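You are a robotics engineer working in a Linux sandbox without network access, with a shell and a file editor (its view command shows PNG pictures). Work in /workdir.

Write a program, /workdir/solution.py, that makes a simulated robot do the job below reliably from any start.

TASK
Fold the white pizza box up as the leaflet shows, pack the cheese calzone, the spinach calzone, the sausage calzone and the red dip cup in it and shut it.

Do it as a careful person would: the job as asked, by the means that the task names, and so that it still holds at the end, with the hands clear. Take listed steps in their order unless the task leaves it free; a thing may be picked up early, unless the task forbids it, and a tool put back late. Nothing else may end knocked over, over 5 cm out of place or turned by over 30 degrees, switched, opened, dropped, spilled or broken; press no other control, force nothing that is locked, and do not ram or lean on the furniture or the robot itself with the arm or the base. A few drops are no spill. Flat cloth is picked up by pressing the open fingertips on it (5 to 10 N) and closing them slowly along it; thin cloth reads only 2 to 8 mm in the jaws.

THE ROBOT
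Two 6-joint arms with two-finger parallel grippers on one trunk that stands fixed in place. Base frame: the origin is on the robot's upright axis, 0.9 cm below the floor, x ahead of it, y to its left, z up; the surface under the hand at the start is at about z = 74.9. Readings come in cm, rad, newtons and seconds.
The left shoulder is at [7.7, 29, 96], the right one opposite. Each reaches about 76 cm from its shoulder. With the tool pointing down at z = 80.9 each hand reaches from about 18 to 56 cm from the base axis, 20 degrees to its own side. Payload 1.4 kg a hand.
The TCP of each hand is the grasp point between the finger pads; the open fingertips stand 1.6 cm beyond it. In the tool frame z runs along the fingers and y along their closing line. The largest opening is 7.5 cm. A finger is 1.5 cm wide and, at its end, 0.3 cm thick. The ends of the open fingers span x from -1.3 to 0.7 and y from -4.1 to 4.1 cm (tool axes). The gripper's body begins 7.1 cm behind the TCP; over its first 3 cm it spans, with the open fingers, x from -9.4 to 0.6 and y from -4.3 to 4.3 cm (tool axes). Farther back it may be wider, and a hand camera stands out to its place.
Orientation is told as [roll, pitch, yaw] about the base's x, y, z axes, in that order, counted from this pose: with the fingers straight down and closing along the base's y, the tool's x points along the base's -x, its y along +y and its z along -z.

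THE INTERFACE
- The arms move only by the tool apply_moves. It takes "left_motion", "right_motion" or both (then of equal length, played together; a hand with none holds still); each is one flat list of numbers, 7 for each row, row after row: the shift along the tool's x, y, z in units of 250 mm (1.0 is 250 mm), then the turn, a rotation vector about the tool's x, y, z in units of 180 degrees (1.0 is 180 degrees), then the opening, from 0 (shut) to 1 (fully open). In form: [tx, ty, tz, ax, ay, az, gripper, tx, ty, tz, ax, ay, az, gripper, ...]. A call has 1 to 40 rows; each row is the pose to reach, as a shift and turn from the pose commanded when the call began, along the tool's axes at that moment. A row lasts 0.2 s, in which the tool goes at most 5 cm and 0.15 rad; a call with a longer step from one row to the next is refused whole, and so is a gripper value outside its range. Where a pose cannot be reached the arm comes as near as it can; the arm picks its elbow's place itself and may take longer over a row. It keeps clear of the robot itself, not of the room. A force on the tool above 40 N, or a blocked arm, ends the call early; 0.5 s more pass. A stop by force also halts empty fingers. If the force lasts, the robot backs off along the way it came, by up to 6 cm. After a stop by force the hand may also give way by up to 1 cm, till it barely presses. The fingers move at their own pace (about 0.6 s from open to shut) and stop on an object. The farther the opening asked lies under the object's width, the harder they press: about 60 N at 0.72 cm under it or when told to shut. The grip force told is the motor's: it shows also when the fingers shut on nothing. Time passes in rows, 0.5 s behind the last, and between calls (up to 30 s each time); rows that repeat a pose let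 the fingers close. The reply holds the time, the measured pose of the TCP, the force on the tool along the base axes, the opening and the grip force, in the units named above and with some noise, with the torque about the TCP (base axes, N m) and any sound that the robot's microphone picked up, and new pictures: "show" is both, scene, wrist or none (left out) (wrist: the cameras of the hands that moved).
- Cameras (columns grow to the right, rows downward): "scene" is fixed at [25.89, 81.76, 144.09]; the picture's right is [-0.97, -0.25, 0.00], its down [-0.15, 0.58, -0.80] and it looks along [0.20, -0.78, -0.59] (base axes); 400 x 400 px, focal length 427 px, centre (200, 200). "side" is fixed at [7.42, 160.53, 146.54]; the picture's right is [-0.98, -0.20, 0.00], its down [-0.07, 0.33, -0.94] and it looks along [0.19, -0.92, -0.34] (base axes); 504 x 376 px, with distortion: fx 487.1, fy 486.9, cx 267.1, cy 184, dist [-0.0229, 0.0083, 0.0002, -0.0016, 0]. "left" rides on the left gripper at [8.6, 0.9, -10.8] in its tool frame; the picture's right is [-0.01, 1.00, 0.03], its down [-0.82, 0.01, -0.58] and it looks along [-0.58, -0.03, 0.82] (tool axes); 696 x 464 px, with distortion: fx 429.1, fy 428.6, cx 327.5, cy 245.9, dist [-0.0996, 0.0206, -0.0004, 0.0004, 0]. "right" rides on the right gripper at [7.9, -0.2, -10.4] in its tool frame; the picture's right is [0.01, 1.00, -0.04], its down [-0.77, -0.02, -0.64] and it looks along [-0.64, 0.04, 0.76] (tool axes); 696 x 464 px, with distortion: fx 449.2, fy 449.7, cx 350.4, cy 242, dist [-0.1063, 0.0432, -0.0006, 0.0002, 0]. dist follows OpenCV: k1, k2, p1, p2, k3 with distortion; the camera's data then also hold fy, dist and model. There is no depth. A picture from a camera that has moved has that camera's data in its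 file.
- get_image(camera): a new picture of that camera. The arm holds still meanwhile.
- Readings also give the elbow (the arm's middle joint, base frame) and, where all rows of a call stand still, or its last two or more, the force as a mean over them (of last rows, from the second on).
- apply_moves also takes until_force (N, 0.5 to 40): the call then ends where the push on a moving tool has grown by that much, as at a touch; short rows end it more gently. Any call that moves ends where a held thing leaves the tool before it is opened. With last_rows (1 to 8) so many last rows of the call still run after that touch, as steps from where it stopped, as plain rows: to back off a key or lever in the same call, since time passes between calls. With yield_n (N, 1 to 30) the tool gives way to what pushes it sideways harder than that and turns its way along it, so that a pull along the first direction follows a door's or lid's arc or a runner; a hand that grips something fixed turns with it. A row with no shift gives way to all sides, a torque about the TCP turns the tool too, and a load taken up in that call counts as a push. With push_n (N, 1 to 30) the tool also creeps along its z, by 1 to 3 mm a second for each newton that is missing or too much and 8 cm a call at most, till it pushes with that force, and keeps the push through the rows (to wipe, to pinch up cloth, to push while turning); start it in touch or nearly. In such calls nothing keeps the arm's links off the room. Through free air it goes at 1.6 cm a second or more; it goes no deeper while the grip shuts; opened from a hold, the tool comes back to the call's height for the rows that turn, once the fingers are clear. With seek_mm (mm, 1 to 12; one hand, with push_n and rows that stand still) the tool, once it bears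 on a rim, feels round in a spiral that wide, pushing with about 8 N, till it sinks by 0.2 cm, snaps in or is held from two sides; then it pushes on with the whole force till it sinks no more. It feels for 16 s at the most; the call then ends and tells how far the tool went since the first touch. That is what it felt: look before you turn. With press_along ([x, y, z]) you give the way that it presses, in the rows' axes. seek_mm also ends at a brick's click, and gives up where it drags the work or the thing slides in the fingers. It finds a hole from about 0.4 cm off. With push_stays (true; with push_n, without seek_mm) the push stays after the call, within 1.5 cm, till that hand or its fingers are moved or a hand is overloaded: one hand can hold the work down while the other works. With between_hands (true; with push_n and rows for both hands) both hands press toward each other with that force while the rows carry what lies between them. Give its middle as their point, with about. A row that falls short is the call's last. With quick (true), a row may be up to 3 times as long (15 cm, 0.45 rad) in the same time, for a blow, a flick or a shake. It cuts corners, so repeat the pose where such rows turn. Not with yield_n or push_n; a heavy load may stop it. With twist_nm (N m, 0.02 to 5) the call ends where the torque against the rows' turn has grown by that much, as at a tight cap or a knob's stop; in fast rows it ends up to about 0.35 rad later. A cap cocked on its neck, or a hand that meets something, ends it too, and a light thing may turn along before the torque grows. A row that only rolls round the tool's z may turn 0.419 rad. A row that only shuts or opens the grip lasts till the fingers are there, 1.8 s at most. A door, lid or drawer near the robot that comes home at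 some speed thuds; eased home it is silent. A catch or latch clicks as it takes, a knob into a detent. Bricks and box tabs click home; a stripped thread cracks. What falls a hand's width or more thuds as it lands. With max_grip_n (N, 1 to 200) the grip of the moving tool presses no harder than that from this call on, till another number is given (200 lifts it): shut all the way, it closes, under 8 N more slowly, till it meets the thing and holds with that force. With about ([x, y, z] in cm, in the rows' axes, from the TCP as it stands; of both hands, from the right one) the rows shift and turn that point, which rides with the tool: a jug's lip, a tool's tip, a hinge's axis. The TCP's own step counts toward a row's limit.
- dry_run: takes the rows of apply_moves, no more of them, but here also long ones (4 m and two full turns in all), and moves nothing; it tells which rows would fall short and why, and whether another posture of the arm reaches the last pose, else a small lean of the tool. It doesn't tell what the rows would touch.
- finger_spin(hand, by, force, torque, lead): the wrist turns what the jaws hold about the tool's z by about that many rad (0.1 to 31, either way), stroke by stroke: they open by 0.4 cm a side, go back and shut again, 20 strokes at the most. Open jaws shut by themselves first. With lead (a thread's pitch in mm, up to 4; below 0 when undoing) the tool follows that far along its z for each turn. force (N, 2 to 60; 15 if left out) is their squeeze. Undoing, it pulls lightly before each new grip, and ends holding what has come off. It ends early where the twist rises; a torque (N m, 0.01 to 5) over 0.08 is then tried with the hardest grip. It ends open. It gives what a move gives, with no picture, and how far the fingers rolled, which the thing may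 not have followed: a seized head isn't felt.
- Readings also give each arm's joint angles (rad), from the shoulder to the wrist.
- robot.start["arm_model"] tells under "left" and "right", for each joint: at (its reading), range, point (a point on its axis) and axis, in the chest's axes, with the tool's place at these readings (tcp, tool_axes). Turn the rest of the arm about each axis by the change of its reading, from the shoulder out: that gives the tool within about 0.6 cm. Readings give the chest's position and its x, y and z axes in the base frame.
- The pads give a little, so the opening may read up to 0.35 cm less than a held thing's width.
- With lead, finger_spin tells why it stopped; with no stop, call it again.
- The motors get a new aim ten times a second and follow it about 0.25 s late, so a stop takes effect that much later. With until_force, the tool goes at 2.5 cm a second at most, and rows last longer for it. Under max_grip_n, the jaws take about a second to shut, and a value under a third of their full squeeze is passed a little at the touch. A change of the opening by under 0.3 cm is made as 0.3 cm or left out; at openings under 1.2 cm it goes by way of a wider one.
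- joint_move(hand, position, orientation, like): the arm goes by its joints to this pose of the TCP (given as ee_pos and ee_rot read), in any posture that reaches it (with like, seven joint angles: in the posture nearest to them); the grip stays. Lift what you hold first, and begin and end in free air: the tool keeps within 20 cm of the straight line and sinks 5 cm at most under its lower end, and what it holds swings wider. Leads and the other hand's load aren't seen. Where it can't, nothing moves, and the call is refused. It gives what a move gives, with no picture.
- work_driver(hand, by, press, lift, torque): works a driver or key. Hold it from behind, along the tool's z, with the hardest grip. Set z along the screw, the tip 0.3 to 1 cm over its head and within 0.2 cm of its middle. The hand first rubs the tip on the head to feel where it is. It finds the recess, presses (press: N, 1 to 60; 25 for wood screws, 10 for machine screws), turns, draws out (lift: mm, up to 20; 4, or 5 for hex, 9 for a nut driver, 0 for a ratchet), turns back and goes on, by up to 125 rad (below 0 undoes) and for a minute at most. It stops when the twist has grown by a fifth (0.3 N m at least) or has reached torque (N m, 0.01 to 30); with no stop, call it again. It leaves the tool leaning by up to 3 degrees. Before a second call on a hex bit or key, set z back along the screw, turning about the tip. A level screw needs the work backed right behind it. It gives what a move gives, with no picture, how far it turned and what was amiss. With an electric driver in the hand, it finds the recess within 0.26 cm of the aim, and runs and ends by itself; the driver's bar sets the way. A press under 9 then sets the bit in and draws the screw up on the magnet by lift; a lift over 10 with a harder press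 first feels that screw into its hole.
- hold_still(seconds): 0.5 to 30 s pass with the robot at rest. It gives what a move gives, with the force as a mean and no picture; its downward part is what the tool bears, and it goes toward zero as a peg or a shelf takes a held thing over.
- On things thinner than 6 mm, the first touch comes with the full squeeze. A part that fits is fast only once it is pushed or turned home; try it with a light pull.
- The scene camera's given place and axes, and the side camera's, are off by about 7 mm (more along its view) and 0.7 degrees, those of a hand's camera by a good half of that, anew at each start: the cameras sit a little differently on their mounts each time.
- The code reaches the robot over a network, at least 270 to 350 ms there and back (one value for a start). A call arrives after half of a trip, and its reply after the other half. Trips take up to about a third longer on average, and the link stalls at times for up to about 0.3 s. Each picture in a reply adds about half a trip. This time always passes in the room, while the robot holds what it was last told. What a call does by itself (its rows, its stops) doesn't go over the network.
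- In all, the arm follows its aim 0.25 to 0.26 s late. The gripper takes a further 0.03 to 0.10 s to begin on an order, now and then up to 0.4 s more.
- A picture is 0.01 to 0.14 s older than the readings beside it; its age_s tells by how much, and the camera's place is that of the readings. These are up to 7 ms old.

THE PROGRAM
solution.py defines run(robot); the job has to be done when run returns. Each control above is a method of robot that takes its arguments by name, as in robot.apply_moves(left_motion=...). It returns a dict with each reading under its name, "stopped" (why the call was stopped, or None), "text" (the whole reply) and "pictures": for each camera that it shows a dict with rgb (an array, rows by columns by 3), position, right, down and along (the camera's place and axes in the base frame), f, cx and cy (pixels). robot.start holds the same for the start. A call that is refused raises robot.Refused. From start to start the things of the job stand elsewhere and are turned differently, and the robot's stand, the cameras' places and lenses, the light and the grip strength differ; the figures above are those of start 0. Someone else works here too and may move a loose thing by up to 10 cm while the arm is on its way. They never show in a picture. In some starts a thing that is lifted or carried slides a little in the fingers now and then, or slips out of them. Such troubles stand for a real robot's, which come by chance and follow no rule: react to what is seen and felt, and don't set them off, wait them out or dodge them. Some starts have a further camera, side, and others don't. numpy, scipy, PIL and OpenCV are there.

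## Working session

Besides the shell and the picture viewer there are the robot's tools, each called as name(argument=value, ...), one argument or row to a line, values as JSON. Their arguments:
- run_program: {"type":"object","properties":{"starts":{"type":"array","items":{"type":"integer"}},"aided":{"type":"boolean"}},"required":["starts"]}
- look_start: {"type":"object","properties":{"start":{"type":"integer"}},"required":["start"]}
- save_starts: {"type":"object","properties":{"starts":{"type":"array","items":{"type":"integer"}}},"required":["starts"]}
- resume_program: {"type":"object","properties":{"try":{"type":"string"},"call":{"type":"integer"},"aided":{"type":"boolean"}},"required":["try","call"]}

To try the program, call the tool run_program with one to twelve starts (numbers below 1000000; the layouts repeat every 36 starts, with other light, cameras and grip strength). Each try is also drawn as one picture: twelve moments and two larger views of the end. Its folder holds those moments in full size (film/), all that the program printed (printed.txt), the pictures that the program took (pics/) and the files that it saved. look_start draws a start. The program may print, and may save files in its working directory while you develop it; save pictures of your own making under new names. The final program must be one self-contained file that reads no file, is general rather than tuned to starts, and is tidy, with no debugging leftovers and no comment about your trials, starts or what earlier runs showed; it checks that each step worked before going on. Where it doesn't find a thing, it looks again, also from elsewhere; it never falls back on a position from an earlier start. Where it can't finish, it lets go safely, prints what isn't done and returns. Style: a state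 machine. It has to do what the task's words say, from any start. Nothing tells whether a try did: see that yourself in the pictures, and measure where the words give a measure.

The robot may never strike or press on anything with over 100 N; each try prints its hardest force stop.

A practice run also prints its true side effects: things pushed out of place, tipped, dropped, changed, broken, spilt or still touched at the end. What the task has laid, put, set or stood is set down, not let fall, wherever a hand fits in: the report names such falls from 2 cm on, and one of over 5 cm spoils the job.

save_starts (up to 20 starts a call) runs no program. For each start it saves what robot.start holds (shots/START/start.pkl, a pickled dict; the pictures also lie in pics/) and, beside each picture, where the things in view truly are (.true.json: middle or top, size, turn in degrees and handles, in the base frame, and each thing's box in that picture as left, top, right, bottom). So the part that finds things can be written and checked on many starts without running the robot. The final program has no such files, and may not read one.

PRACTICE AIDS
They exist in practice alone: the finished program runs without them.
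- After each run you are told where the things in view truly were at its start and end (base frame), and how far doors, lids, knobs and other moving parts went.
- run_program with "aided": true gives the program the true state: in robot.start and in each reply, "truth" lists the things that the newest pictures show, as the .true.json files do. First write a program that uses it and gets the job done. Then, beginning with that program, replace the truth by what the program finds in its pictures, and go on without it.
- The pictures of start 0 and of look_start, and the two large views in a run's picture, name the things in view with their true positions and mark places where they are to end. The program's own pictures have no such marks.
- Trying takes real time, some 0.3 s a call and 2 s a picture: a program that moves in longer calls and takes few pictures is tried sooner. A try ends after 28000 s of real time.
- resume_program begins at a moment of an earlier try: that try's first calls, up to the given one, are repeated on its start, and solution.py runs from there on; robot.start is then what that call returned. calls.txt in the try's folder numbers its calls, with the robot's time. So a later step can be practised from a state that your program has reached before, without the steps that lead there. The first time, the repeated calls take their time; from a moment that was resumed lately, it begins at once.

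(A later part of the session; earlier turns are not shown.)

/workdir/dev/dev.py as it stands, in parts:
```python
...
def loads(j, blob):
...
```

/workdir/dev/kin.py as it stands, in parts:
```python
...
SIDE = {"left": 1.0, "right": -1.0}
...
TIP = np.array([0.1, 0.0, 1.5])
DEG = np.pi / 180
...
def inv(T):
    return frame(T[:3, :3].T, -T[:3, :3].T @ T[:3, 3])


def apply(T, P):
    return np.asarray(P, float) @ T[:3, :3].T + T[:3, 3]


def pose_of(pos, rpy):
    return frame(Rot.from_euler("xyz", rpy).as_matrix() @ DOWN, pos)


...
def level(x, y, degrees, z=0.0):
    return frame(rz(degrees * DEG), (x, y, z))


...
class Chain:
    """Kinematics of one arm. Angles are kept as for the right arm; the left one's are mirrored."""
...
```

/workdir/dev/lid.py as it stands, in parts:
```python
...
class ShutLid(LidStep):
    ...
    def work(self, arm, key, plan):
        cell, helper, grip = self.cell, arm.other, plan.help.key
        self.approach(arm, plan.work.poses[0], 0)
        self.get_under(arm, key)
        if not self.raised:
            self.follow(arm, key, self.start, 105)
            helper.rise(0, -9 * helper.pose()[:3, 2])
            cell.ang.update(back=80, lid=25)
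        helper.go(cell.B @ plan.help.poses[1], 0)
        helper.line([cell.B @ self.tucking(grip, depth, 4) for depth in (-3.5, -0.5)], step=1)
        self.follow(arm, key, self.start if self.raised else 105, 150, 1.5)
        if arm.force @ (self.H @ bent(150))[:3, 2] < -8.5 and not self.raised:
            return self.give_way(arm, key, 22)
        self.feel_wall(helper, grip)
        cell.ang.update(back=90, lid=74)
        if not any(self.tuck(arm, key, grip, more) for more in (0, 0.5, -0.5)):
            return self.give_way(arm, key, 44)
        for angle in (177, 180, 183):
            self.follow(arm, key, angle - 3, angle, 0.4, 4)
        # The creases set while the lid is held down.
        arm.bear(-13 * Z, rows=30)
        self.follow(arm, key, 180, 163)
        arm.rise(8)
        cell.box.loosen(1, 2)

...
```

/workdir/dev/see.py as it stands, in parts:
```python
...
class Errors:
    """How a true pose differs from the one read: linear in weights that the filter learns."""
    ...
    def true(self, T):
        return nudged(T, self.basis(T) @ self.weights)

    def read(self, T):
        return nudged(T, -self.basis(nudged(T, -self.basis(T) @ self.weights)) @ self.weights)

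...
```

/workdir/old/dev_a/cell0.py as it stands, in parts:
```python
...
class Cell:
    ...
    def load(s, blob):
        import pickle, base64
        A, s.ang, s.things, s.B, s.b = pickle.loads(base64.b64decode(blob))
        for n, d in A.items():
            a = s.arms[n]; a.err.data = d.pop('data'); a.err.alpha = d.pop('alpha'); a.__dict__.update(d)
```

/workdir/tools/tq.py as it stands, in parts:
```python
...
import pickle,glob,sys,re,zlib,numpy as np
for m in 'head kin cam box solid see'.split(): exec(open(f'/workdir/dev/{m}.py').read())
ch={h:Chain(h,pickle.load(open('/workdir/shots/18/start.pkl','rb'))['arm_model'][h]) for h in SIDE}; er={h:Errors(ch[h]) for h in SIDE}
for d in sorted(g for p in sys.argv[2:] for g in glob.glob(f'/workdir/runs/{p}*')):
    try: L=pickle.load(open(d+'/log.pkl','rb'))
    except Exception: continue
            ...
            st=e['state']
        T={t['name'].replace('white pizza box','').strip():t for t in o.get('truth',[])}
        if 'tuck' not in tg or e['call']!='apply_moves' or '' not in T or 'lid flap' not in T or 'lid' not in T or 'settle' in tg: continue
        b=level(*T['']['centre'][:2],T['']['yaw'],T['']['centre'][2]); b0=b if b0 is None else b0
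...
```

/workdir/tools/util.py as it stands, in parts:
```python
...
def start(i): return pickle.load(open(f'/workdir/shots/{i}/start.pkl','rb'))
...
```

```bash
cd /workdir && export OMP_NUM_THREADS=1 && cat > tools/fw.py <<'E'
"""per ShutLid: tip y at feel_wall in the true box frame; felt slope and true lid after the three follows and after bear"""
import pickle,glob,sys,re,zlib,numpy as np
for m in 'head kin cam box solid see'.split(): exec(open(f'/workdir/dev/{m}.py').read())
ch={h:Chain(h,pickle.load(open('/workdir/shots/18/start.pkl','rb'))['arm_model'][h]) for h in SIDE}; er={h:Errors(ch[h]) for h in SIDE}
for d in sorted(g for p in sys.argv[1:] for g in glob.glob(f'/workdir/runs/{p}*')):
    try: L=pickle.load(open(d+'/log.pkl','rb'))
    except Exception: continue
    out=[]; bp=None
    for i,e in enumerate(L):
        tg=e['tag'].split('<'); o=e['out']
        if 'state' in e: st=e['state']
        T={t['name'].replace('white pizza box','').strip():t for t in o.get('truth',[])}
        if e['call']!='apply_moves' or '' not in T: continue
        b=level(*T['']['centre'][:2],T['']['yaw'],T['']['centre'][2])
        nx=L[i+1]['tag'].split('<') if i+1<len(L) else []
        A,E,K,_,_,_,state=pickle.loads(zlib.decompress(st))[:7]
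        if state=='SHUT':
            h=[k[:-7] for k in e['kw'] if 'motion' in k][0]; er[h].weights=E[h]
            P=inv(b)@er[h].true(pose_of(o[h+'_ee_pos'],o[h+'_ee_rot']))@A[h]['offset']
            if 'feel_wall' in tg: out.append(f"W{apply(P,TIP)[1]:.1f}s{(inv(bp)@b)[1,3]:.1f}")
            if 'lid' in T and (tg[:2]==['bear','work'] or nx[:2]==['bear','work']):
                P[2,3]+=b[2,3]-K['B'][2,3]
                _,y,z=apply(P,np.array([0.6 if P[2,0]<0 else -0.6,0,1.55])); out.append(f"felt{180-np.arctan2(z-5.6,10.66-y)/DEG:.1f} lid{T['lid']['now']:.0f} f{T.get('lid flap',{}).get('now',0):.0f}"+' |'*(tg[0]=='bear'))
        bp=b
    print(d.split('/')[-1].replace('_start','_'),*out[:9])
E
python3 tools/fw.py 093 092; ./ln 093_start405 'Shut|FAULT|END|Move|CHECK' 200 | tail -8; ./ln 093_start424 'Shut|FAULT|END|CHECK' 200 | tail -8;  ./ln 093_start408 'Shut|FAULT|END|CHECK' 200 | tail -8
```

```text
092_361 W-11.1s0.3 felt183.6 lid91 f89 felt185.8 lid91 f89 |
092_366
092_368
092_376 W-10.8s0.1 felt182.8 lid93 f86 felt185.0 lid93 f86 |
092_381 W-10.6s0.1 felt181.7 lid91 f89 felt182.9 lid91 f89 |
092_387 W-10.8s0.0 felt182.7 lid92 f88 felt184.1 lid92 f88 | W-10.9s0.1 felt183.0 lid91 f89 felt185.0 lid91 f89 | W-10.9s0.0 felt182.0 lid91 f90 felt183.4 lid91 f89 |
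092_389 W-11.4s0.5 felt179.1 lid89 f90 W-11.6s0.2 felt180.4 lid91 f89 felt182.9 lid91 f89 |
092_390
092_391 W-11.0s0.4 felt181.9 lid91 f89 felt185.2 lid91 f89 |
092_392 W-11.0s0.1 felt182.1 lid91 f89 felt185.9 lid91 f89 |
092_394 W-11.0s0.1 felt180.4 lid89 f91
092_395 W-10.9s0.0 felt180.1 lid88 f92 felt182.2 lid88 f92 | W-11.2s0.0 felt179.8 lid88 f92 felt181.6 lid89 f91 | W-11.1s0.0 felt180.4 lid89 f91 felt182.7 lid89 f90 |
093_398 W-10.9s0.5 felt183.4 lid91 f89 felt184.5 lid91 f89 |
093_399 W-10.3s0.3 felt181.3 lid91 f89 felt183.0 lid91 f89 | W-10.4s0.1 felt181.3 lid91 f89 felt182.9 lid91 f89 |
093_400 W-10.6s0.1 felt183.0 lid91 f89 felt184.3 lid91 f89 | W-10.6s0.1 felt183.7 lid91 f89 felt185.1 lid91 f89 |
093_401 W-10.8s0.4 felt181.8 lid91 f89 felt183.2 lid91 f89 |
093_403 W-10.9s0.5 felt183.1 lid91 f89 felt184.2 lid91 f89 |
093_405 W-10.9s0.3 felt180.2 lid88 f10 felt181.6 lid88 f8 | W-10.9s0.0 felt181.3 lid90 f-16 felt183.1 lid91 f-30 | W-10.8s0.1 felt181.6 lid92 f-37 felt184.9 lid94 f-68 |
093_406 W-11.3s0.6 felt182.3 lid91 f89 felt183.7 lid92 f89 |
093_407 W-11.4s0.2 felt182.7 lid91 f89 felt183.8 lid91 f89 | W-11.2s0.1 felt182.9 lid91 f89 felt184.2 lid91 f89 |
093_408 W-10.5s0.1 felt179.1 lid88 f10 felt179.8 lid88 f9 | W-10.5s0.1 felt179.9 lid91 f-18 felt181.4 lid92 f-32 | W-10.6s0.0 felt179.9 lid92 f-23 felt182.3 lid94 f-57 |
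093_415 W-10.9s0.2 W-11.0s0.0 felt182.9 lid91 f89 felt184.3 lid91 f89 |
093_424 W-11.3s0.0 felt179.0 lid87 f30 felt180.3 lid88 f11 | W-11.4s0.0 felt180.0 lid88 f-7 felt180.6 lid89 f-9 | W-11.3s0.0 felt180.4 lid92 f-16 felt181.9 lid93 f-46 |
093_429 W-11.2s0.4
[679] 638 ShutLid lid r(20,-1,-4,10) l(-10,1) v0.73 ^93 back=84(86) lid=66(65) flap=-7(39) w+=90(89) w-=98(102) be+=89(86) be-=89(81) | 46.1 12.0 173 e0.3,0.3,-0
[714] 679 ShutLid lid r(30,-1,-4,13) l(-10,1) v0.68 ^94 back=84(85) lid=68(68) flap=-16(38) w+=90(88) w-=98(102) be+=89(86) be-=89(80) | 46.4 11.0 171 e0.2,0.4,0
[717] 714 ShutLid lid r(20,-1,0,10) l(-10,1) v0.61 ^68 back=84(85) lid=68(68) flap=-16(38) w+=90(88) w-=98(102) be+=89(86) be-=89(80) | 46.4 11.0 171 e0.2,0.4,0
[717] FAULT SHUT the box has moved
[740] 729 Move s+ l(0,-1,0,1)  v0.76 ^92 s+=91(89) be+=89(91) | 44.1 6.7 183 e-0.2,2.3,0
[772] 740 ShutLid lid r(10,-1,0,11.5) l(10,1) v0.68 ^93 back=84(84) lid=68(69) flap=-17(103) w+=90(87) w-=98(102) be+=89(91) be-=89(79) | 43.9 7.0 181 e0.1,0.2,1
[803] 772 ShutLid lid r(0,-1,-4,13) l(-10,1) v0.66 ^94 back=84(84) lid=68(69) flap=-17(97) w+=90(88) w-=98(102) be+=89(91) be-=89(79) | 43.9 6.6 181 e0.1,0.2,0
[810] END SHUT faults 1 cpu 321
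== 093_start424
[666] 604 ShutLid lid r(10,-1,0,11.5) l(-10,1) v0.89 ^88 back=83(87) lid=61(55) flap=30(56) w+=89(88) w-=99(99) be+=89(91) be-=90(90) | 39.7 3.0 186 e0.3,-0.6,0
[708] 666 ShutLid lid r(0,-1,0,10) l(-10,1) v0.85 ^93 back=84(84) lid=66(66) flap=-6(67) w+=89(88) w-=98(99) be+=89(91) be-=89(90) | 40.0 0.9 187 e0.3,-0.4,0
[739] 708 ShutLid lid r(10,-1,4,13) l(-30,1) v0.74 ^93 back=84(84) lid=66(67) flap=-6(66) w+=89(88) w-=98(99) be+=89(91) be-=90(90) | 40.3 -0.5 190 e0.5,-0.5,-0
[768] 739 ShutLid lid r(20,-1,-4,11.5) l(-10,1) v0.70 ^93 back=84(85) lid=66(66) flap=-6(65) w+=89(87) w-=98(99) be+=89(91) be-=89(90) | 40.7 -2.1 189 e0.3,-0.3,0
[798] 768 ShutLid lid r(30,-1,4,13) l(-30,1) v0.61 ^93 back=84(84) lid=66(66) flap=-6(65) w+=89(88) w-=98(99) be+=89(91) be-=89(90) | 41.1 -3.3 193 e0.6,-0.4,0
[805] END SHUT faults 0 cpu 321
== 093_start408
[708] 635 ShutLid lid r(0,-1,0,11.5) l(-10,1) v0.91 ^88 back=83(94) lid=61(47) flap=28(56) w+=89(89) w-=89(88) be+=89(93) be-=89(89) | 39.1 4.9 178 e0.0,0.3,0
[750] 708 ShutLid lid r(10,-1,0,10) l(10,1) v0.81 ^94 back=84(90) lid=66(51) flap=-8(45) w+=89(85) w-=89(88) be+=89(86) be-=89(95) | 39.2 3.7 175 e-0.0,0.3,-0
[779] 750 ShutLid lid r(10,-1,4,13) l(-30,1) v0.74 ^94 back=84(84) lid=67(63) flap=-8(38) w+=89(88) w-=89(88) be+=89(86) be-=90(98) | 39.5 2.0 179 e0.1,0.1,-0
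[809] 779 ShutLid lid r(-10,-1,-4,11.5) l(-10,1) v0.74 ^93 back=84(84) lid=67(67) flap=-8(21) w+=89(88) w-=89(88) be+=89(86) be-=89(98) | 39.3 0.0 178 e0.1,0.5,-0
[838] 809 ShutLid lid r(0,-1,-4,13) l(-10,1) v0.66 ^92 back=84(84) lid=67(68) flap=-8(9) w+=89(86) w-=89(88) be+=89(86) be-=89(98) | 39.4 -1.7 177 e-0.1,0.6,0
[845] END SHUT faults 0 cpu 325
```

```bash
cd /workdir && sed -n 1,45p dev/solid.py; ls runs | tail -30 | tr '\n' ' '; ls runs/093_start415*/ runs/093_start415*/film; cat tools/ed.py; cat dev/x9.py dev/x7.py
```

```text
def _finger():
    """Spheres (x, y outward from the pad, z, radius) that fill one finger."""
    S = []
    for z, back, thick in ((1.3, -0.4, 0.3), (0.8, -0.8, 0.34), (0.1, -1.3, 0.45), (-0.8, -2.2, 0.65), (-1.9, -3.3, 0.9),
                           (-3.2, -4.9, 1.3), (-4.6, -7.5, 1.7), (-6.0, -9.4, 2.2)):
        r = thick / 2
        S += [(x, r, z, r) for x in np.linspace(0.7 - r, back + r, int((0.7 - back) / (1.4 * thick)) + 2)]
    return np.array(S)


FINGER = _finger()
PALM = np.array([(-4.4, 0, z, 3.0) for z in (-11.0, -13.5, -16.0, -18.5)]
                + [(x, y, -8.1, 1.2) for x in (-8.3, -5.7, -3.1, -0.5) for y in (-3.3, -1.1, 1.1, 3.3)]
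                + [(x, 0, -12.3, 0.7) for x in (0.0, 2.0, 4.0, 6.0)] + [(8.8, 0, -11.6, 2.0), (-8.3, 0, -10, 1.5)])
HAND = np.vstack([FINGER, FINGER * (1, -1, 1, 1), PALM])
SPREAD = np.outer(np.repeat([0.5, -0.5, 0], [len(FINGER), len(FINGER), len(PALM)]), (0, 1, 0, 0))


def hand_spheres(width):
    """Spheres of the whole hand in the tool frame, the fingers first."""
    return HAND + np.multiply.outer(width, SPREAD)


def finger_spheres(width):
    return hand_spheres(width)[:2 * len(FINGER)]


def moved(T, S):
    """The spheres (.., n, 4) as poses (.., 4, 4) carry them."""
    centres = S[..., :3] @ np.swapaxes(T[..., :3, :3], -1, -2) + T[..., None, :3, 3]
    return np.concatenate([centres, S[..., 3:] + 0 * centres[..., :1]], -1)


def lowest(S):
    return (S[..., 2] - S[..., 3]).min(-1)


def arm_spheres(chain, q, width):
    """Spheres (.., n, 4) of the hand, the upper arm, the forearm and the wrist, in the base frame."""
    P, A, T = chain.joints(q)
    shoulder, elbow, pitch, wrist = (P[..., k:k + 1, :] for k in range(1, 5))
    across, up = A[..., 1:2, :], -A[..., 4:5, :]
    knee = elbow + 0.057 * (pitch - elbow) - 0.231 * np.cross(across, pitch - elbow)
    t = np.linspace(0, 1, 7)[:, None]
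    centres = np.concatenate([shoulder + t[1:] * (elbow - shoulder), knee + t * (pitch - knee),
090_start382 090_start383 090_start384 090_start385 090_start386 091_start383 092_start361 092_start366 092_start368 092_start376 092_start381 092_start387 092_start389 092_start390 092_start391 092_start392 092_start394 092_start395 093_start398 093_start399 093_start400 093_start401 093_start403 093_start405 093_start406 093_start407 093_start408 093_start415 093_start424 093_start429 runs/093_start415/:
calls.txt
cases.pkl
film
film.png
log.pkl
notes.txt
pics
printed.txt
solution.py

runs/093_start415/film:
00_0s.png
01_89s.png
02_162s.png
03_340s.png
04_537s.png
05_918s.png
06_1132s.png
07_1555s.png
08_1916s.png
09_2273s.png
10_2536s.png
11_2665s.png
def sub(f,a,b):
    f='/workdir/dev/'+f+'.py'; s=open(f).read(); assert s.count(a)==1,(f,a,s.count(a)); open(f,'w').write(s.replace(a,b))
def cut(f,a,b,new):
    f='/workdir/dev/'+f+'.py'; s=open(f).read(); assert s.count(a)==1,(f,a,s.count(a)); i=s.index(a); j=s.index(b,i) if b else len(s); open(f,'w').write(s[:i]+new+s[j:])
def main(J):
    if J.cell.robot.start['clock'] > 0:
        J.cell.ang.update(back=48, lid=44, flap=73); J.cell.box.loosen(1, 2); J.step = ShutLid(J.cell); J.step.review(None)
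        R.say('review', J.cell.ang['back'], J.cell.ang['lid'], J.cell.B[:3, 3])
    J.run()
def main(J):
    c = J.cell; arm = c.arms['left']; HEEL = Roll.HEEL
    for h, a in c.arms.items(): a.update(R.start); a.restart(); a.cmd, a.grip = np.array(CMD[h][0]), CMD[h][1]
    arm.other.load[2] = -20; along = (c.B @ crease('front', c.ang))[:3, 1]; c.clicks = 0
    def say(t): R.say(t, apply(inv(c.B) @ arm.pose(), [TIP, HEEL]).round(1)[:, 1:].ravel(), arm.force.round(), arm.width, round(arm.squeeze), R.tru['rim'], R.tru['inner'])
    f = arm.bear
    def bear(*a): f(*a); say('bear')
    arm.bear = bear
    s = Roll(c); s.press_home(arm); s.let_go(arm); say('end')
```

View /workdir/start0/pics/000_left.png

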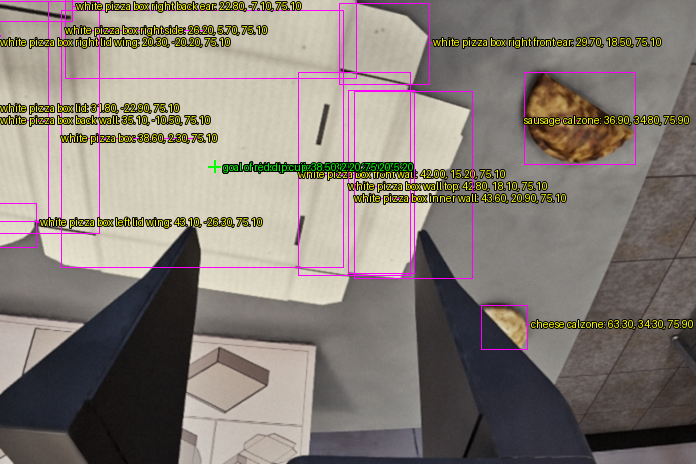

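```bash
cd /workdir && export OMP_NUM_THREADS=1 && python3 tools/tq.py 24 093_start406 093_start415 093_start424; ./ln 093_start415 'Shut|Lift|FAULT|END|CHECK' 170 | tail -16; python3 tools/tq.py 30 090 089 088 | awk '$2>9' | cut -c1-700
```

```text
093_406 13 F0[-11.6,9.4]65 t(-8.8,7.2)[-8.8,7.6]107 F7[-8.7,7.7]107 t(-8.6,7.1)[-8.6,7.6]108 F14[-8.8,6.6]106 t(-9.2,5.9)[-8.9,6.2]106 F7[-8.9,6.1]106 t(-9.3,5.9)[-8.9,6.1]106 F8[-9.0,6.0]106 t(-9.2,5.8)[-8.9,6.0]106 F9[-8.3,2.6]107s0.3 t(-15.5,7.4)[-9.6,0.3]86s0.3
093_415 15 F1[-11.5,9.0]68 t(-9.0,7.2)[-9.1,7.7]102 F8[-9.1,7.8]102 t(-8.9,7.3)[-9.1,7.8]102 F12[-9.1,7.7]102 t(-8.9,6.9)[-9.0,7.4]103 F13[-9.1,7.0]103 t(-9.1,6.5)[-9.1,6.8]103 F9[-9.1,6.7]103 t(-9.0,6.4)[-9.1,6.7]103 F12[-9.0,6.4]103 t(-9.0,6.0)[-9.0,6.2]103 F7[-9.6,0.3]86s0.7 t(-15.4,7.2)[-9.6,0.3]86
093_424 29 F0[-11.6,8.8]66 t(-9.7,7.4)[-9.4,7.5]98 F9[-9.4,7.3]98 t(-9.7,7.1)[-9.3,7.2]98 F12[-9.4,7.0]97 t(-9.7,6.7)[-9.3,6.8]97 F12[-9.6,6.4]92 t(-10.1,6.0)[-9.7,6.1]90 F10[-9.7,6.1]90 t(-10.0,5.9)[-9.6,5.9]92 F14[-9.6,5.9]92 t(-9.9,5.8)[-9.6,5.9]92 F16[-9.6,5.9]92 t(-9.9,5.8)[-9.6,5.9]93 F23[-9.6,5.8]93 t(-9.9,5.8)[-9.6,5.8]93 F22[-9.6,5.8]93 t(-9.9,5.8)[-9.6,5.8]93 F22[-9.6,5.8]93 t(-9.9,5.8)[-9.6,5.8]93 F22[-9.6,5.8]93 F1[-10.6,11.1]66s0.7 t(-15.8,7.1)[-10.6,11.1]66
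== 093_start415
[633] FAULT PACK left arm: stopped in row 2 (left hand): the force on the tool passed its limit at 42 N (the readings are from 
[726] 711 LiftLid lid r(1,29,1,-20,0) l(-20,1) v0.65 ^6 back=6(9) lid=-4(0) flap=73(70) w+=90(95) w-=87(97) be+=95(95) be-=90(91) | 41.9 7.2 177 e0.2,-0.0,1
[762] 726 ShutLid lid r(10,-1,0,11.5) l(0,1) v0.91 ^0 back=4(0) lid=-4(0) flap=58(62) w+=90(92) w-=87(85) be+=95(96) be-=90(90) | 42.0 7.1 178 e0.1,-0.1,0
[779] 762 LiftLid lid r(1,26,1,-20,10) l(0,1) v0.46 ^7 back=7(0) lid=-3(0) flap=58(60) w+=90(88) w-=87(74) be+=95(97) be-=90(92) | 41.8 6.8 178 e0.3,0.2,0
[796] 779 LiftLid lid r(1,29,1,0,0) l(10,1) v0.37 ^7 back=7(0) lid=-3(0) flap=58(59) w+=89(88) w-=87(74) be+=95(98) be-=90(92) | 41.9 6.8 178 e0.2,0.1,0
[814] 796 LiftLid lid r(1,26,1,0,10) l(10,1) v0.27 ^7 back=8(0) lid=-3(0) flap=58(55) w+=90(89) w-=87(69) be+=95(94) be-=90(90) | 41.9 7.1 178 e0.3,-0.1,0
[865] 814 ShutLid lid r(0,-1,0,10) l(-10,1) v0.85 ^94 back=90(88) lid=92(93) flap=88(55) w+=90(89) w-=88(67) be+=90(101) be-=90(100) | 42.3 6.9 178 e0.0,-0.2,-0
[870] CHECK [42.1  7.  75.2] 178 ([42.3, 6.7, 74.9], 178.0) inland 7.3 ca[45. 13.] ca[47.  4.] ca[39.  2.] cu[37. 12.] back=90(89) lid=92(93) flap=88(55) be+=90(-30) w-=8
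[870] END CHECK faults 1 cpu 291
090_380 11 F6[-8.0,7.6]116 t(-7.5,6.6)[-7.8,7.4]120 F9[-7.8,7.3]120 t(-7.8,6.2)[-7.8,7.2]120 F6[-7.6,6.9]124 t(-7.8,6.1)[-7.3,6.0]128 F5[-7.2,5.7]128 t(-8.1,5.5)[-7.4,5.0]122 F4[-7.4,4.4]122 t(-13.9,6.3)[-9.6,2.1]90
090_383 18 F6[-7.9,7.6]117 t(-7.5,7.1)[-7.7,7.6]121 F10[-7.5,7.6]123 t(-7.0,6.9)[-7.2,7.4]128 F6[-7.2,7.4]128 t(-6.8,6.7)[-6.9,7.3]132 F8[-6.8,7.3]133 t(-6.7,6.3)[-6.8,6.9]132 F6[-6.8,6.9]132 t(-6.7,6.2)[-6.8,6.9]132 F6[-6.8,6.9]132 t(-6.7,6.2)[-6.8,6.9]132 F8[-6.8,6.9]132 t(-6.7,6.2)[-6.8,6.9]132 F8[-6.8,6.9]132 F0[-9.1,10.8]88s0.8 t(-14.8,6.9)[-9.6,11.4]79
090_384 15 F7[-7.5,8.2]122 t(-7.0,7.4)[-7.1,8.2]126 F8[-7.1,7.9]129 t(-7.3,7.2)[-7.1,7.8]128 F6[-7.1,7.8]128 t(-7.1,7.3)[-7.1,7.8]129 F8[-6.7,7.2]134 t(-7.6,6.8)[-6.7,6.5]133 F5[-6.6,5.9]132 t(-8.0,6.4)[-6.9,5.3]129 F4[-7.0,5.1]129 t(-8.2,6.1)[-6.9,5.0]129 F5[-6.9,4.7]129 t(-14.1,6.9)[-9.6,1.6]89
090_385 18 F8[-5.0,6.6]79 t(-6.8,8.7)[-5.1,6.5]79 F8[-5.1,6.4]79 t(-6.6,8.7)[-5.1,6.4]79 F11[-5.4,6.2]79 t(-6.2,8.6)[-5.4,6.2]79 F10[-5.5,6.1]79 t(-5.9,8.3)[-5.5,6.1]79 F9[-5.5,6.1]79 t(-5.9,8.3)[-5.5,6.0]79 F12[-5.6,5.9]79 t(-6.0,8.2)[-5.6,5.9]79 F11[-5.7,5.8]79 t(-6.0,8.2)[-5.7,5.8]79 F9[-5.7,5.8]79 F-1[-4.8,6.9]79 t(-13.8,7.7)[-4.2,8.2]79
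```

```bash
cd /workdir && for d in runs/093* runs/092* runs/090*; do echo -n "$(basename $d | sed s/_start/_/) "; grep -E 'LiftLid|ShutLid' $d/notes.txt | head -4 | sed -E 's/.* (L|S)(ift|hut)Lid .* back=([^ ]*) lid=([^ ]*) .*/\1 \3 \4;/' | tr '\n' ' '; echo; done; grep -n "def guesses" -A22 dev/see.py
```

```text
093_398 L 5(3) -4(0); S 88(87) 94(94); 
093_399 L 5(3) -4(0); S 88(87) 94(95); S 88(87) 92(93); 
093_400 L 6(3) -4(0); S 88(87) 91(92); S 88(87) 91(92); 
093_401 L 6(3) -4(0); S 88(86) 94(94); 
093_403 L 6(6) -4(0); S 88(86) 94(95); 
093_405 L 6(6) -4(0); S 83(84) 61(60); S 84(86) 66(65); S 84(85) 68(68); 
093_406 L 6(2) -4(0); S 88(87) 94(95); 
093_407 L 8(6) -3(0); S 88(86) 91(92); S 88(86) 91(92); 
093_408 L 6(0) -4(0); L 8(5) -3(0); S 83(94) 61(47); S 84(90) 66(51); 
093_415 L 6(9) -4(0); S 4(0) -4(0); L 7(0) -3(0); L 7(0) -3(0); 
093_424 L 6(0) -4(0); L 8(5) -3(0); S 83(87) 61(55); S 84(84) 66(66); 
093_429 L 6(3) -3(0); S 90(90) 92(74); 
092_361 L 6(3) -3(0); S 88(87) 94(94); 
092_366 
092_368 
092_376 L 6(4) -4(0); S 88(87) 94(94); 
092_381 L 6(0) -4(0); L 8(6) -3(0); S 88(87) 94(94); 
092_387 L 6(0) -4(0); L 8(6) -3(0); S 88(87) 91(92); S 87(86) 89(90); 
092_389 L 6(4) -4(0); S 90(90) 91(74); S 88(87) 92(93); 
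092_390 
092_391 L 6(3) -4(0); S 88(87) 94(94); 
092_392 L 6(2) -4(0); S 88(86) 94(94); 
092_394 L 6(3) -4(0); S 90(90) 91(74); 
092_395 L 6(3) -4(0); S 88(86) 89(90); S 87(87) 89(90); S 88(87) 90(91); 
090_360 L 6(3) -4(0); S 88(86) 94(95); 
090_363 
090_373 L 6(0) -4(0); L 7(0) -4(0); S 88(85) 91(92); S 88(85) 93(95); 
090_375 
090_377 L 5(0) -0(0); L 6(6) -0(0); S 88(85) 93(93); S 88(85) 91(92); 
090_378 L 6(4) -3(0); S 88(85) 93(96); 
090_380 L 6(5) -4(0); S 88(85) 94(96); 
090_382 L 6(4) -4(0); S 88(83) 92(96); S 88(85) 94(96); 
090_383 L 6(5) -4(0); S 50(46) 44(9); 
090_384 L 6(4) -4(0); S 88(86) 94(95); 
090_385 L -0(7) 12(0); S 17(41) 78(39); S 29(46) 125(48); S 29(46) 125(48); 
090_386 L 6(5) -4(0); S 88(87) 94(95); 
```

```bash
cd /workdir && for r in 093_start399 093_start400 093_start407 092_start387 092_start395 090_start377 090_start382 090_start373 093_start398; do echo $r; grep -E 'ShutLid|CHECK' runs/$r/notes.txt | sed -E 's/ r\(.*\^/ ^/; s/be\+=.*//; s/inland.*back=/back=/' | cut -c1-130; done; grep -n "guesses" dev/*.py | head; grep -n "^SHUT\|^LATCHED" dev/*.py
```

```text
093_start399
[640] 597 ShutLid lid ^94 back=88(87) lid=94(95) flap=86(70) w+=90(91) w-=94(97) 
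[645] CHECK [43.6 15.5 75.3] 179 ([44.1, 15.9, 75.1], -180.0) back=88(86) lid=94(90) flap=86(69) 
[676] 645 ShutLid lid ^94 back=88(87) lid=92(93) flap=88(69) w+=90(87) w-=94(97) 
[681] CHECK [44.2 15.2 75.4] 178 ([44.6, 16.4, 75.1], 179.0) back=88(95) lid=92(85) flap=88(68) 
[681] END CHECK faults 0 cpu 233
093_start400
[656] 619 ShutLid lid ^93 back=88(87) lid=91(92) flap=89(75) w+=90(90) w-=94(94) 
[661] CHECK [39.4  7.5 74.5] 178 ([39.0, 8.0, 74.3], 178.0) back=88(87) lid=91(91) flap=89(74) 
[693] 661 ShutLid lid ^94 back=88(87) lid=91(92) flap=89(73) w+=90(92) w-=94(94) 
[698] CHECK [39.4  6.9 74.5] 178 ([39.0, 7.9, 74.3], 178.0) back=88(100) lid=91(79) flap=89(72) 
[698] END CHECK faults 0 cpu 252
093_start407
[641] 604 ShutLid lid ^93 back=88(86) lid=91(92) flap=88(76) w+=90(98) w-=99(99) 
[669] 641 ShutLid lid ^91 back=88(86) lid=91(92) flap=88(76) w+=90(98) w-=99(99) 
[674] CHECK [39.2  6.1 74.3] 177 ([40.2, 6.3, 74.3], 177.0) back=88(95) lid=91(82) flap=88(76) 
[674] END CHECK faults 1 cpu 256
092_start387
[663] 624 ShutLid lid l(0,1,0,11.5) ^92 back=88(87) lid=91(92) flap=89(73) w+=98(97) w-=90(90) 
[691] 663 ShutLid lid l(-10,1,0,10) ^91 back=87(86) lid=89(90) flap=90(76) w+=98(97) w-=90(90) 
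[718] 691 ShutLid lid l(-10,1,-4,13) ^93 back=87(87) lid=89(90) flap=90(76) w+=98(97) w-=90(90) 
[723] CHECK [40.5 -4.3 74.7] 2 ([40.5, -4.4, 74.7], 1.0) back=87(87) lid=89(89) flap=90(75) be-=89(101)
[723] END CHECK faults 1 cpu 228
092_start395
[619] 577 ShutLid lid ^91 back=88(86) lid=89(90) flap=90(75) w+=89(89) w-=99(100) 
[650] 619 ShutLid lid ^91 back=87(87) lid=89(90) flap=90(75) w+=89(89) w-=99(100) 
[679] 650 ShutLid lid ^90 back=88(87) lid=90(91) flap=89(73) w+=89(89) w-=99(100) 
[684] CHECK [42.7  8.3 74.4] 180 ([43.0, 8.0, 74.6], 179.0) back=88(88) lid=90(90) flap=89(72) 
[684] END CHECK faults 0 cpu 249
090_start377
[730] 696 ShutLid lid ^94 back=88(85) lid=93(93) flap=86(74) w+=89(90) w-=98(96) 
[758] 730 ShutLid lid ^94 back=88(85) lid=91(92) flap=88(74) w+=89(90) w-=98(96) 
[784] 758 ShutLid lid ^94 back=88(86) lid=94(93) flap=86(74) w+=89(90) w-=98(96) 
[808] 784 ShutLid lid ^94 back=88(85) lid=91(93) flap=88(74) w+=89(90) w-=98(96) 
[835] 808 ShutLid lid ^94 back=88(85) lid=94(94) flap=86(74) w+=89(90) w-=98(96) 
090_start382
[743] 704 ShutLid lid ^93 back=88(83) lid=92(96) flap=88(69) w+=89(93) w-=94(95) 
[748] CHECK [42.4 17.5 73.9] 181 ([42.4, 17.5, 73.5], -179.0) back=88(87) lid=92(91) flap=88(66) 
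[774] 748 ShutLid lid ^94 back=88(85) lid=94(96) flap=86(66) w+=89(88) w-=94(95) 
[779] CHECK [42.6 17.8 73.9] 181 ([42.5, 17.6, 73.5], -179.0) back=88(87) lid=94(95) flap=86(66) 
[779] END CHECK faults 1 cpu 213
090_start373
[656] 614 ShutLid lid ^94 back=88(85) lid=91(92) flap=88(74) w+=90(86) w-=91(85) 
[683] 656 ShutLid lid ^93 back=88(85) lid=93(95) flap=87(74) w+=90(90) w-=91(85) 
[688] CHECK [42.4 10.5 74.6] 178 ([43.7, 11.0, 74.2], 178.0) back=88(89) lid=93(87) flap=87(72) 
[715] 688 ShutLid lid ^93 back=88(86) lid=91(92) flap=88(72) w+=90(94) w-=91(85) 
[742] 715 ShutLid lid ^94 back=88(86) lid=92(93) flap=87(72) w+=90(94) w-=91(85) 
[747] CHECK [42.5 10.4 74.6] 178 ([43.7, 10.9, 74.2], 178.0) back=88(93) lid=92(86) flap=87(72) 
[747] END CHECK faults 2 cpu 216
093_start398
[635] 591 ShutLid lid ^94 back=88(87) lid=94(94) flap=86(66) w+=90(89) w-=96(98) 
[640] CHECK [41.9 13.9 74.8] 175 ([41.7, 14.0, 74.9], 176.0) back=88(87) lid=94(95) flap=86(66) 
[640] END CHECK faults 0 cpu 218
dev/box.py:87:def guesses(name):
dev/cell.py:115:                options = guesses("front" if box.latched and name in LATCHED else name)
dev/box.py:37:LATCHED = {"front": 89.5, "rim": 86, "inner": 94, "side+": 89, "side-": 89, "front ear+": 90, "front ear-": 90}
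dev/box.py:38:SHUT = {"back": 87, "lid": 91}
```

```bash
cd /workdir && python3 - <<'E'
import pickle
for r in ('092_start387','092_start395','093_start398','093_start400'):
    L=pickle.load(open(f'runs/{r}/log.pkl','rb'))
    e=[e for e in L if e['out'].get('pictures')][-1]
    for t in e['out']['truth']:
        if t['name'] in ('white pizza box lid','white pizza box lid flap','white pizza box back wall','white pizza box') or r.endswith('387') and 'pizza' not in t['name']: print({k:v for k,v in t.items() if k not in ('box','boxes')})
    print()
E
sed -n 80,111p dev/box.py
```

```text
{'name': 'white pizza box', 'centre': [40.5, -4.4, 74.7], 'size': [20.3, 21.3, 0.3], 'yaw': 1.0, 'tilt': 0, 'foot_top_z': [74.5, 74.8]}
{'name': 'cheese calzone', 'centre': [36.9, -9.5, 75.9], 'size': [10.8, 5.3, 2.1], 'yaw': 1.0, 'tilt': 0, 'foot_top_z': [74.8, 76.9]}
{'name': 'spinach calzone', 'centre': [42.8, 1.2, 75.9], 'size': [10.8, 5.3, 2.1], 'yaw': 2.0, 'tilt': 0, 'foot_top_z': [74.8, 76.9]}
{'name': 'sausage calzone', 'centre': [45.7, -8.1, 75.9], 'size': [10.8, 5.3, 2.1], 'yaw': 92.0, 'tilt': 0, 'foot_top_z': [74.8, 76.9]}
{'name': 'red dip cup', 'centre': [34.9, 1.7, 76.1], 'size': [5.6, 5.6, 2.6], 'yaw': 20.0, 'tilt': 0, 'foot_top_z': [74.8, 77.4]}
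{'name': 'white pizza box lid flap', 'centre': [40.7, -13.9, 78.9], 'handles': [[40.8, -14.0, 77.4]], 'moves': 'turns', 'axis': [1.0, 0.03, 0.0], 'pivot': [40.7, -13.8, 81.1], 'now': 89.6, 'shut_open': [90.0, 0.0]}
{'name': 'white pizza box lid', 'centre': [40.5, -3.6, 80.6], 'moves': 'turns', 'axis': [1.0, 0.03, 0.0], 'pivot': [40.2, 6.5, 80.0], 'now': 89.3, 'shut_open': [90.0, 0.0]}

{'name': 'white pizza box', 'centre': [43.0, 8.0, 74.6], 'size': [20.3, 21.3, 0.3], 'yaw': 179.0, 'tilt': 0, 'foot_top_z': [74.4, 74.7]}
{'name': 'white pizza box back wall', 'centre': [42.9, -2.8, 77.2], 'moves': 'turns', 'axis': [-1.0, 0.01, 0.0], 'pivot': [42.9, -2.7, 74.6], 'now': 87.5, 'shut_open': [90.0, 0.0]}
{'name': 'white pizza box lid', 'centre': [43.0, 7.3, 80.2], 'moves': 'turns', 'axis': [-1.0, 0.01, 0.0], 'pivot': [42.9, -2.9, 79.9], 'now': 90.3, 'shut_open': [90.0, 0.0]}

{'name': 'white pizza box', 'centre': [41.7, 14.0, 74.9], 'size': [20.3, 21.3, 0.3], 'yaw': 176.0, 'tilt': 0, 'foot_top_z': [74.7, 75.0]}
{'name': 'white pizza box back wall', 'centre': [40.8, 3.3, 77.5], 'moves': 'turns', 'axis': [-1.0, 0.08, 0.0], 'pivot': [40.8, 3.3, 74.9], 'now': 88.2, 'shut_open': [90.0, 0.0]}
{'name': 'white pizza box lid', 'centre': [41.6, 13.3, 79.8], 'moves': 'turns', 'axis': [-1.0, 0.08, 0.0], 'pivot': [40.8, 3.2, 80.2], 'now': 93.6, 'shut_open': [90.0, 0.0]}

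{'name': 'white pizza box', 'centre': [39.0, 7.9, 74.3], 'size': [20.3, 21.3, 0.3], 'yaw': 178.0, 'tilt': 0, 'foot_top_z': [74.2, 74.5]}
{'name': 'white pizza box back wall', 'centre': [38.7, -2.8, 77.0], 'moves': 'turns', 'axis': [-1.0, 0.03, 0.0], 'pivot': [38.7, -2.7, 74.3], 'now': 87.5, 'shut_open': [90.0, 0.0]}
{'name': 'white pizza box lid', 'centre': [39.0, 7.2, 79.9], 'moves': 'turns', 'axis': [-1.0, 0.03, 0.0], 'pivot': [38.7, -2.9, 79.6], 'now': 90.9, 'shut_open': [90.0, 0.0]}

    out = [name]
    for n, (parent, *_) in PANELS.items():
        if parent in out:
            out.append(n)
    return out


def guesses(name):
    """The angles at which a crease may be found, with those of the creases that move along with it."""
    if name in family("front"):
        return [LATCHED] + [{"front": front, "rim": 0.25 * bend, "inner": 0.75 * bend}
                            for front in range(0, 60, 14) for bend in (0, 12, 30, 50, 70, 90, 110)]
    if name in SHUT:
        return [SHUT] + [{"back": back, "lid": lid} for back in (0, 6, *range(16, 90, 12))
                         for lid in range(0, back + 1, 11)]
    return [{name: angle} for angle in range(-63 * ("ear" in name), 116, 7)]


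def bent(degrees):
    """The turn of a panel about its crease, in the crease's frame."""
    return frame(rot((0, -degrees * DEG, 0)))


def depth_of(name):
    """How far a panel reaches from its crease."""
    _, point, axis, outline = PANELS[name]
    return ((outline - point[:2]) @ cross(Z, axis)[:2]).max()


def box_blocks(B, angles):
    return {n: (B @ T, np.r_[PANELS[n][3].min(0), -CARD / 2], np.r_[PANELS[n][3].max(0), CARD / 2])
            for n, T in unfold(angles).items()}
```

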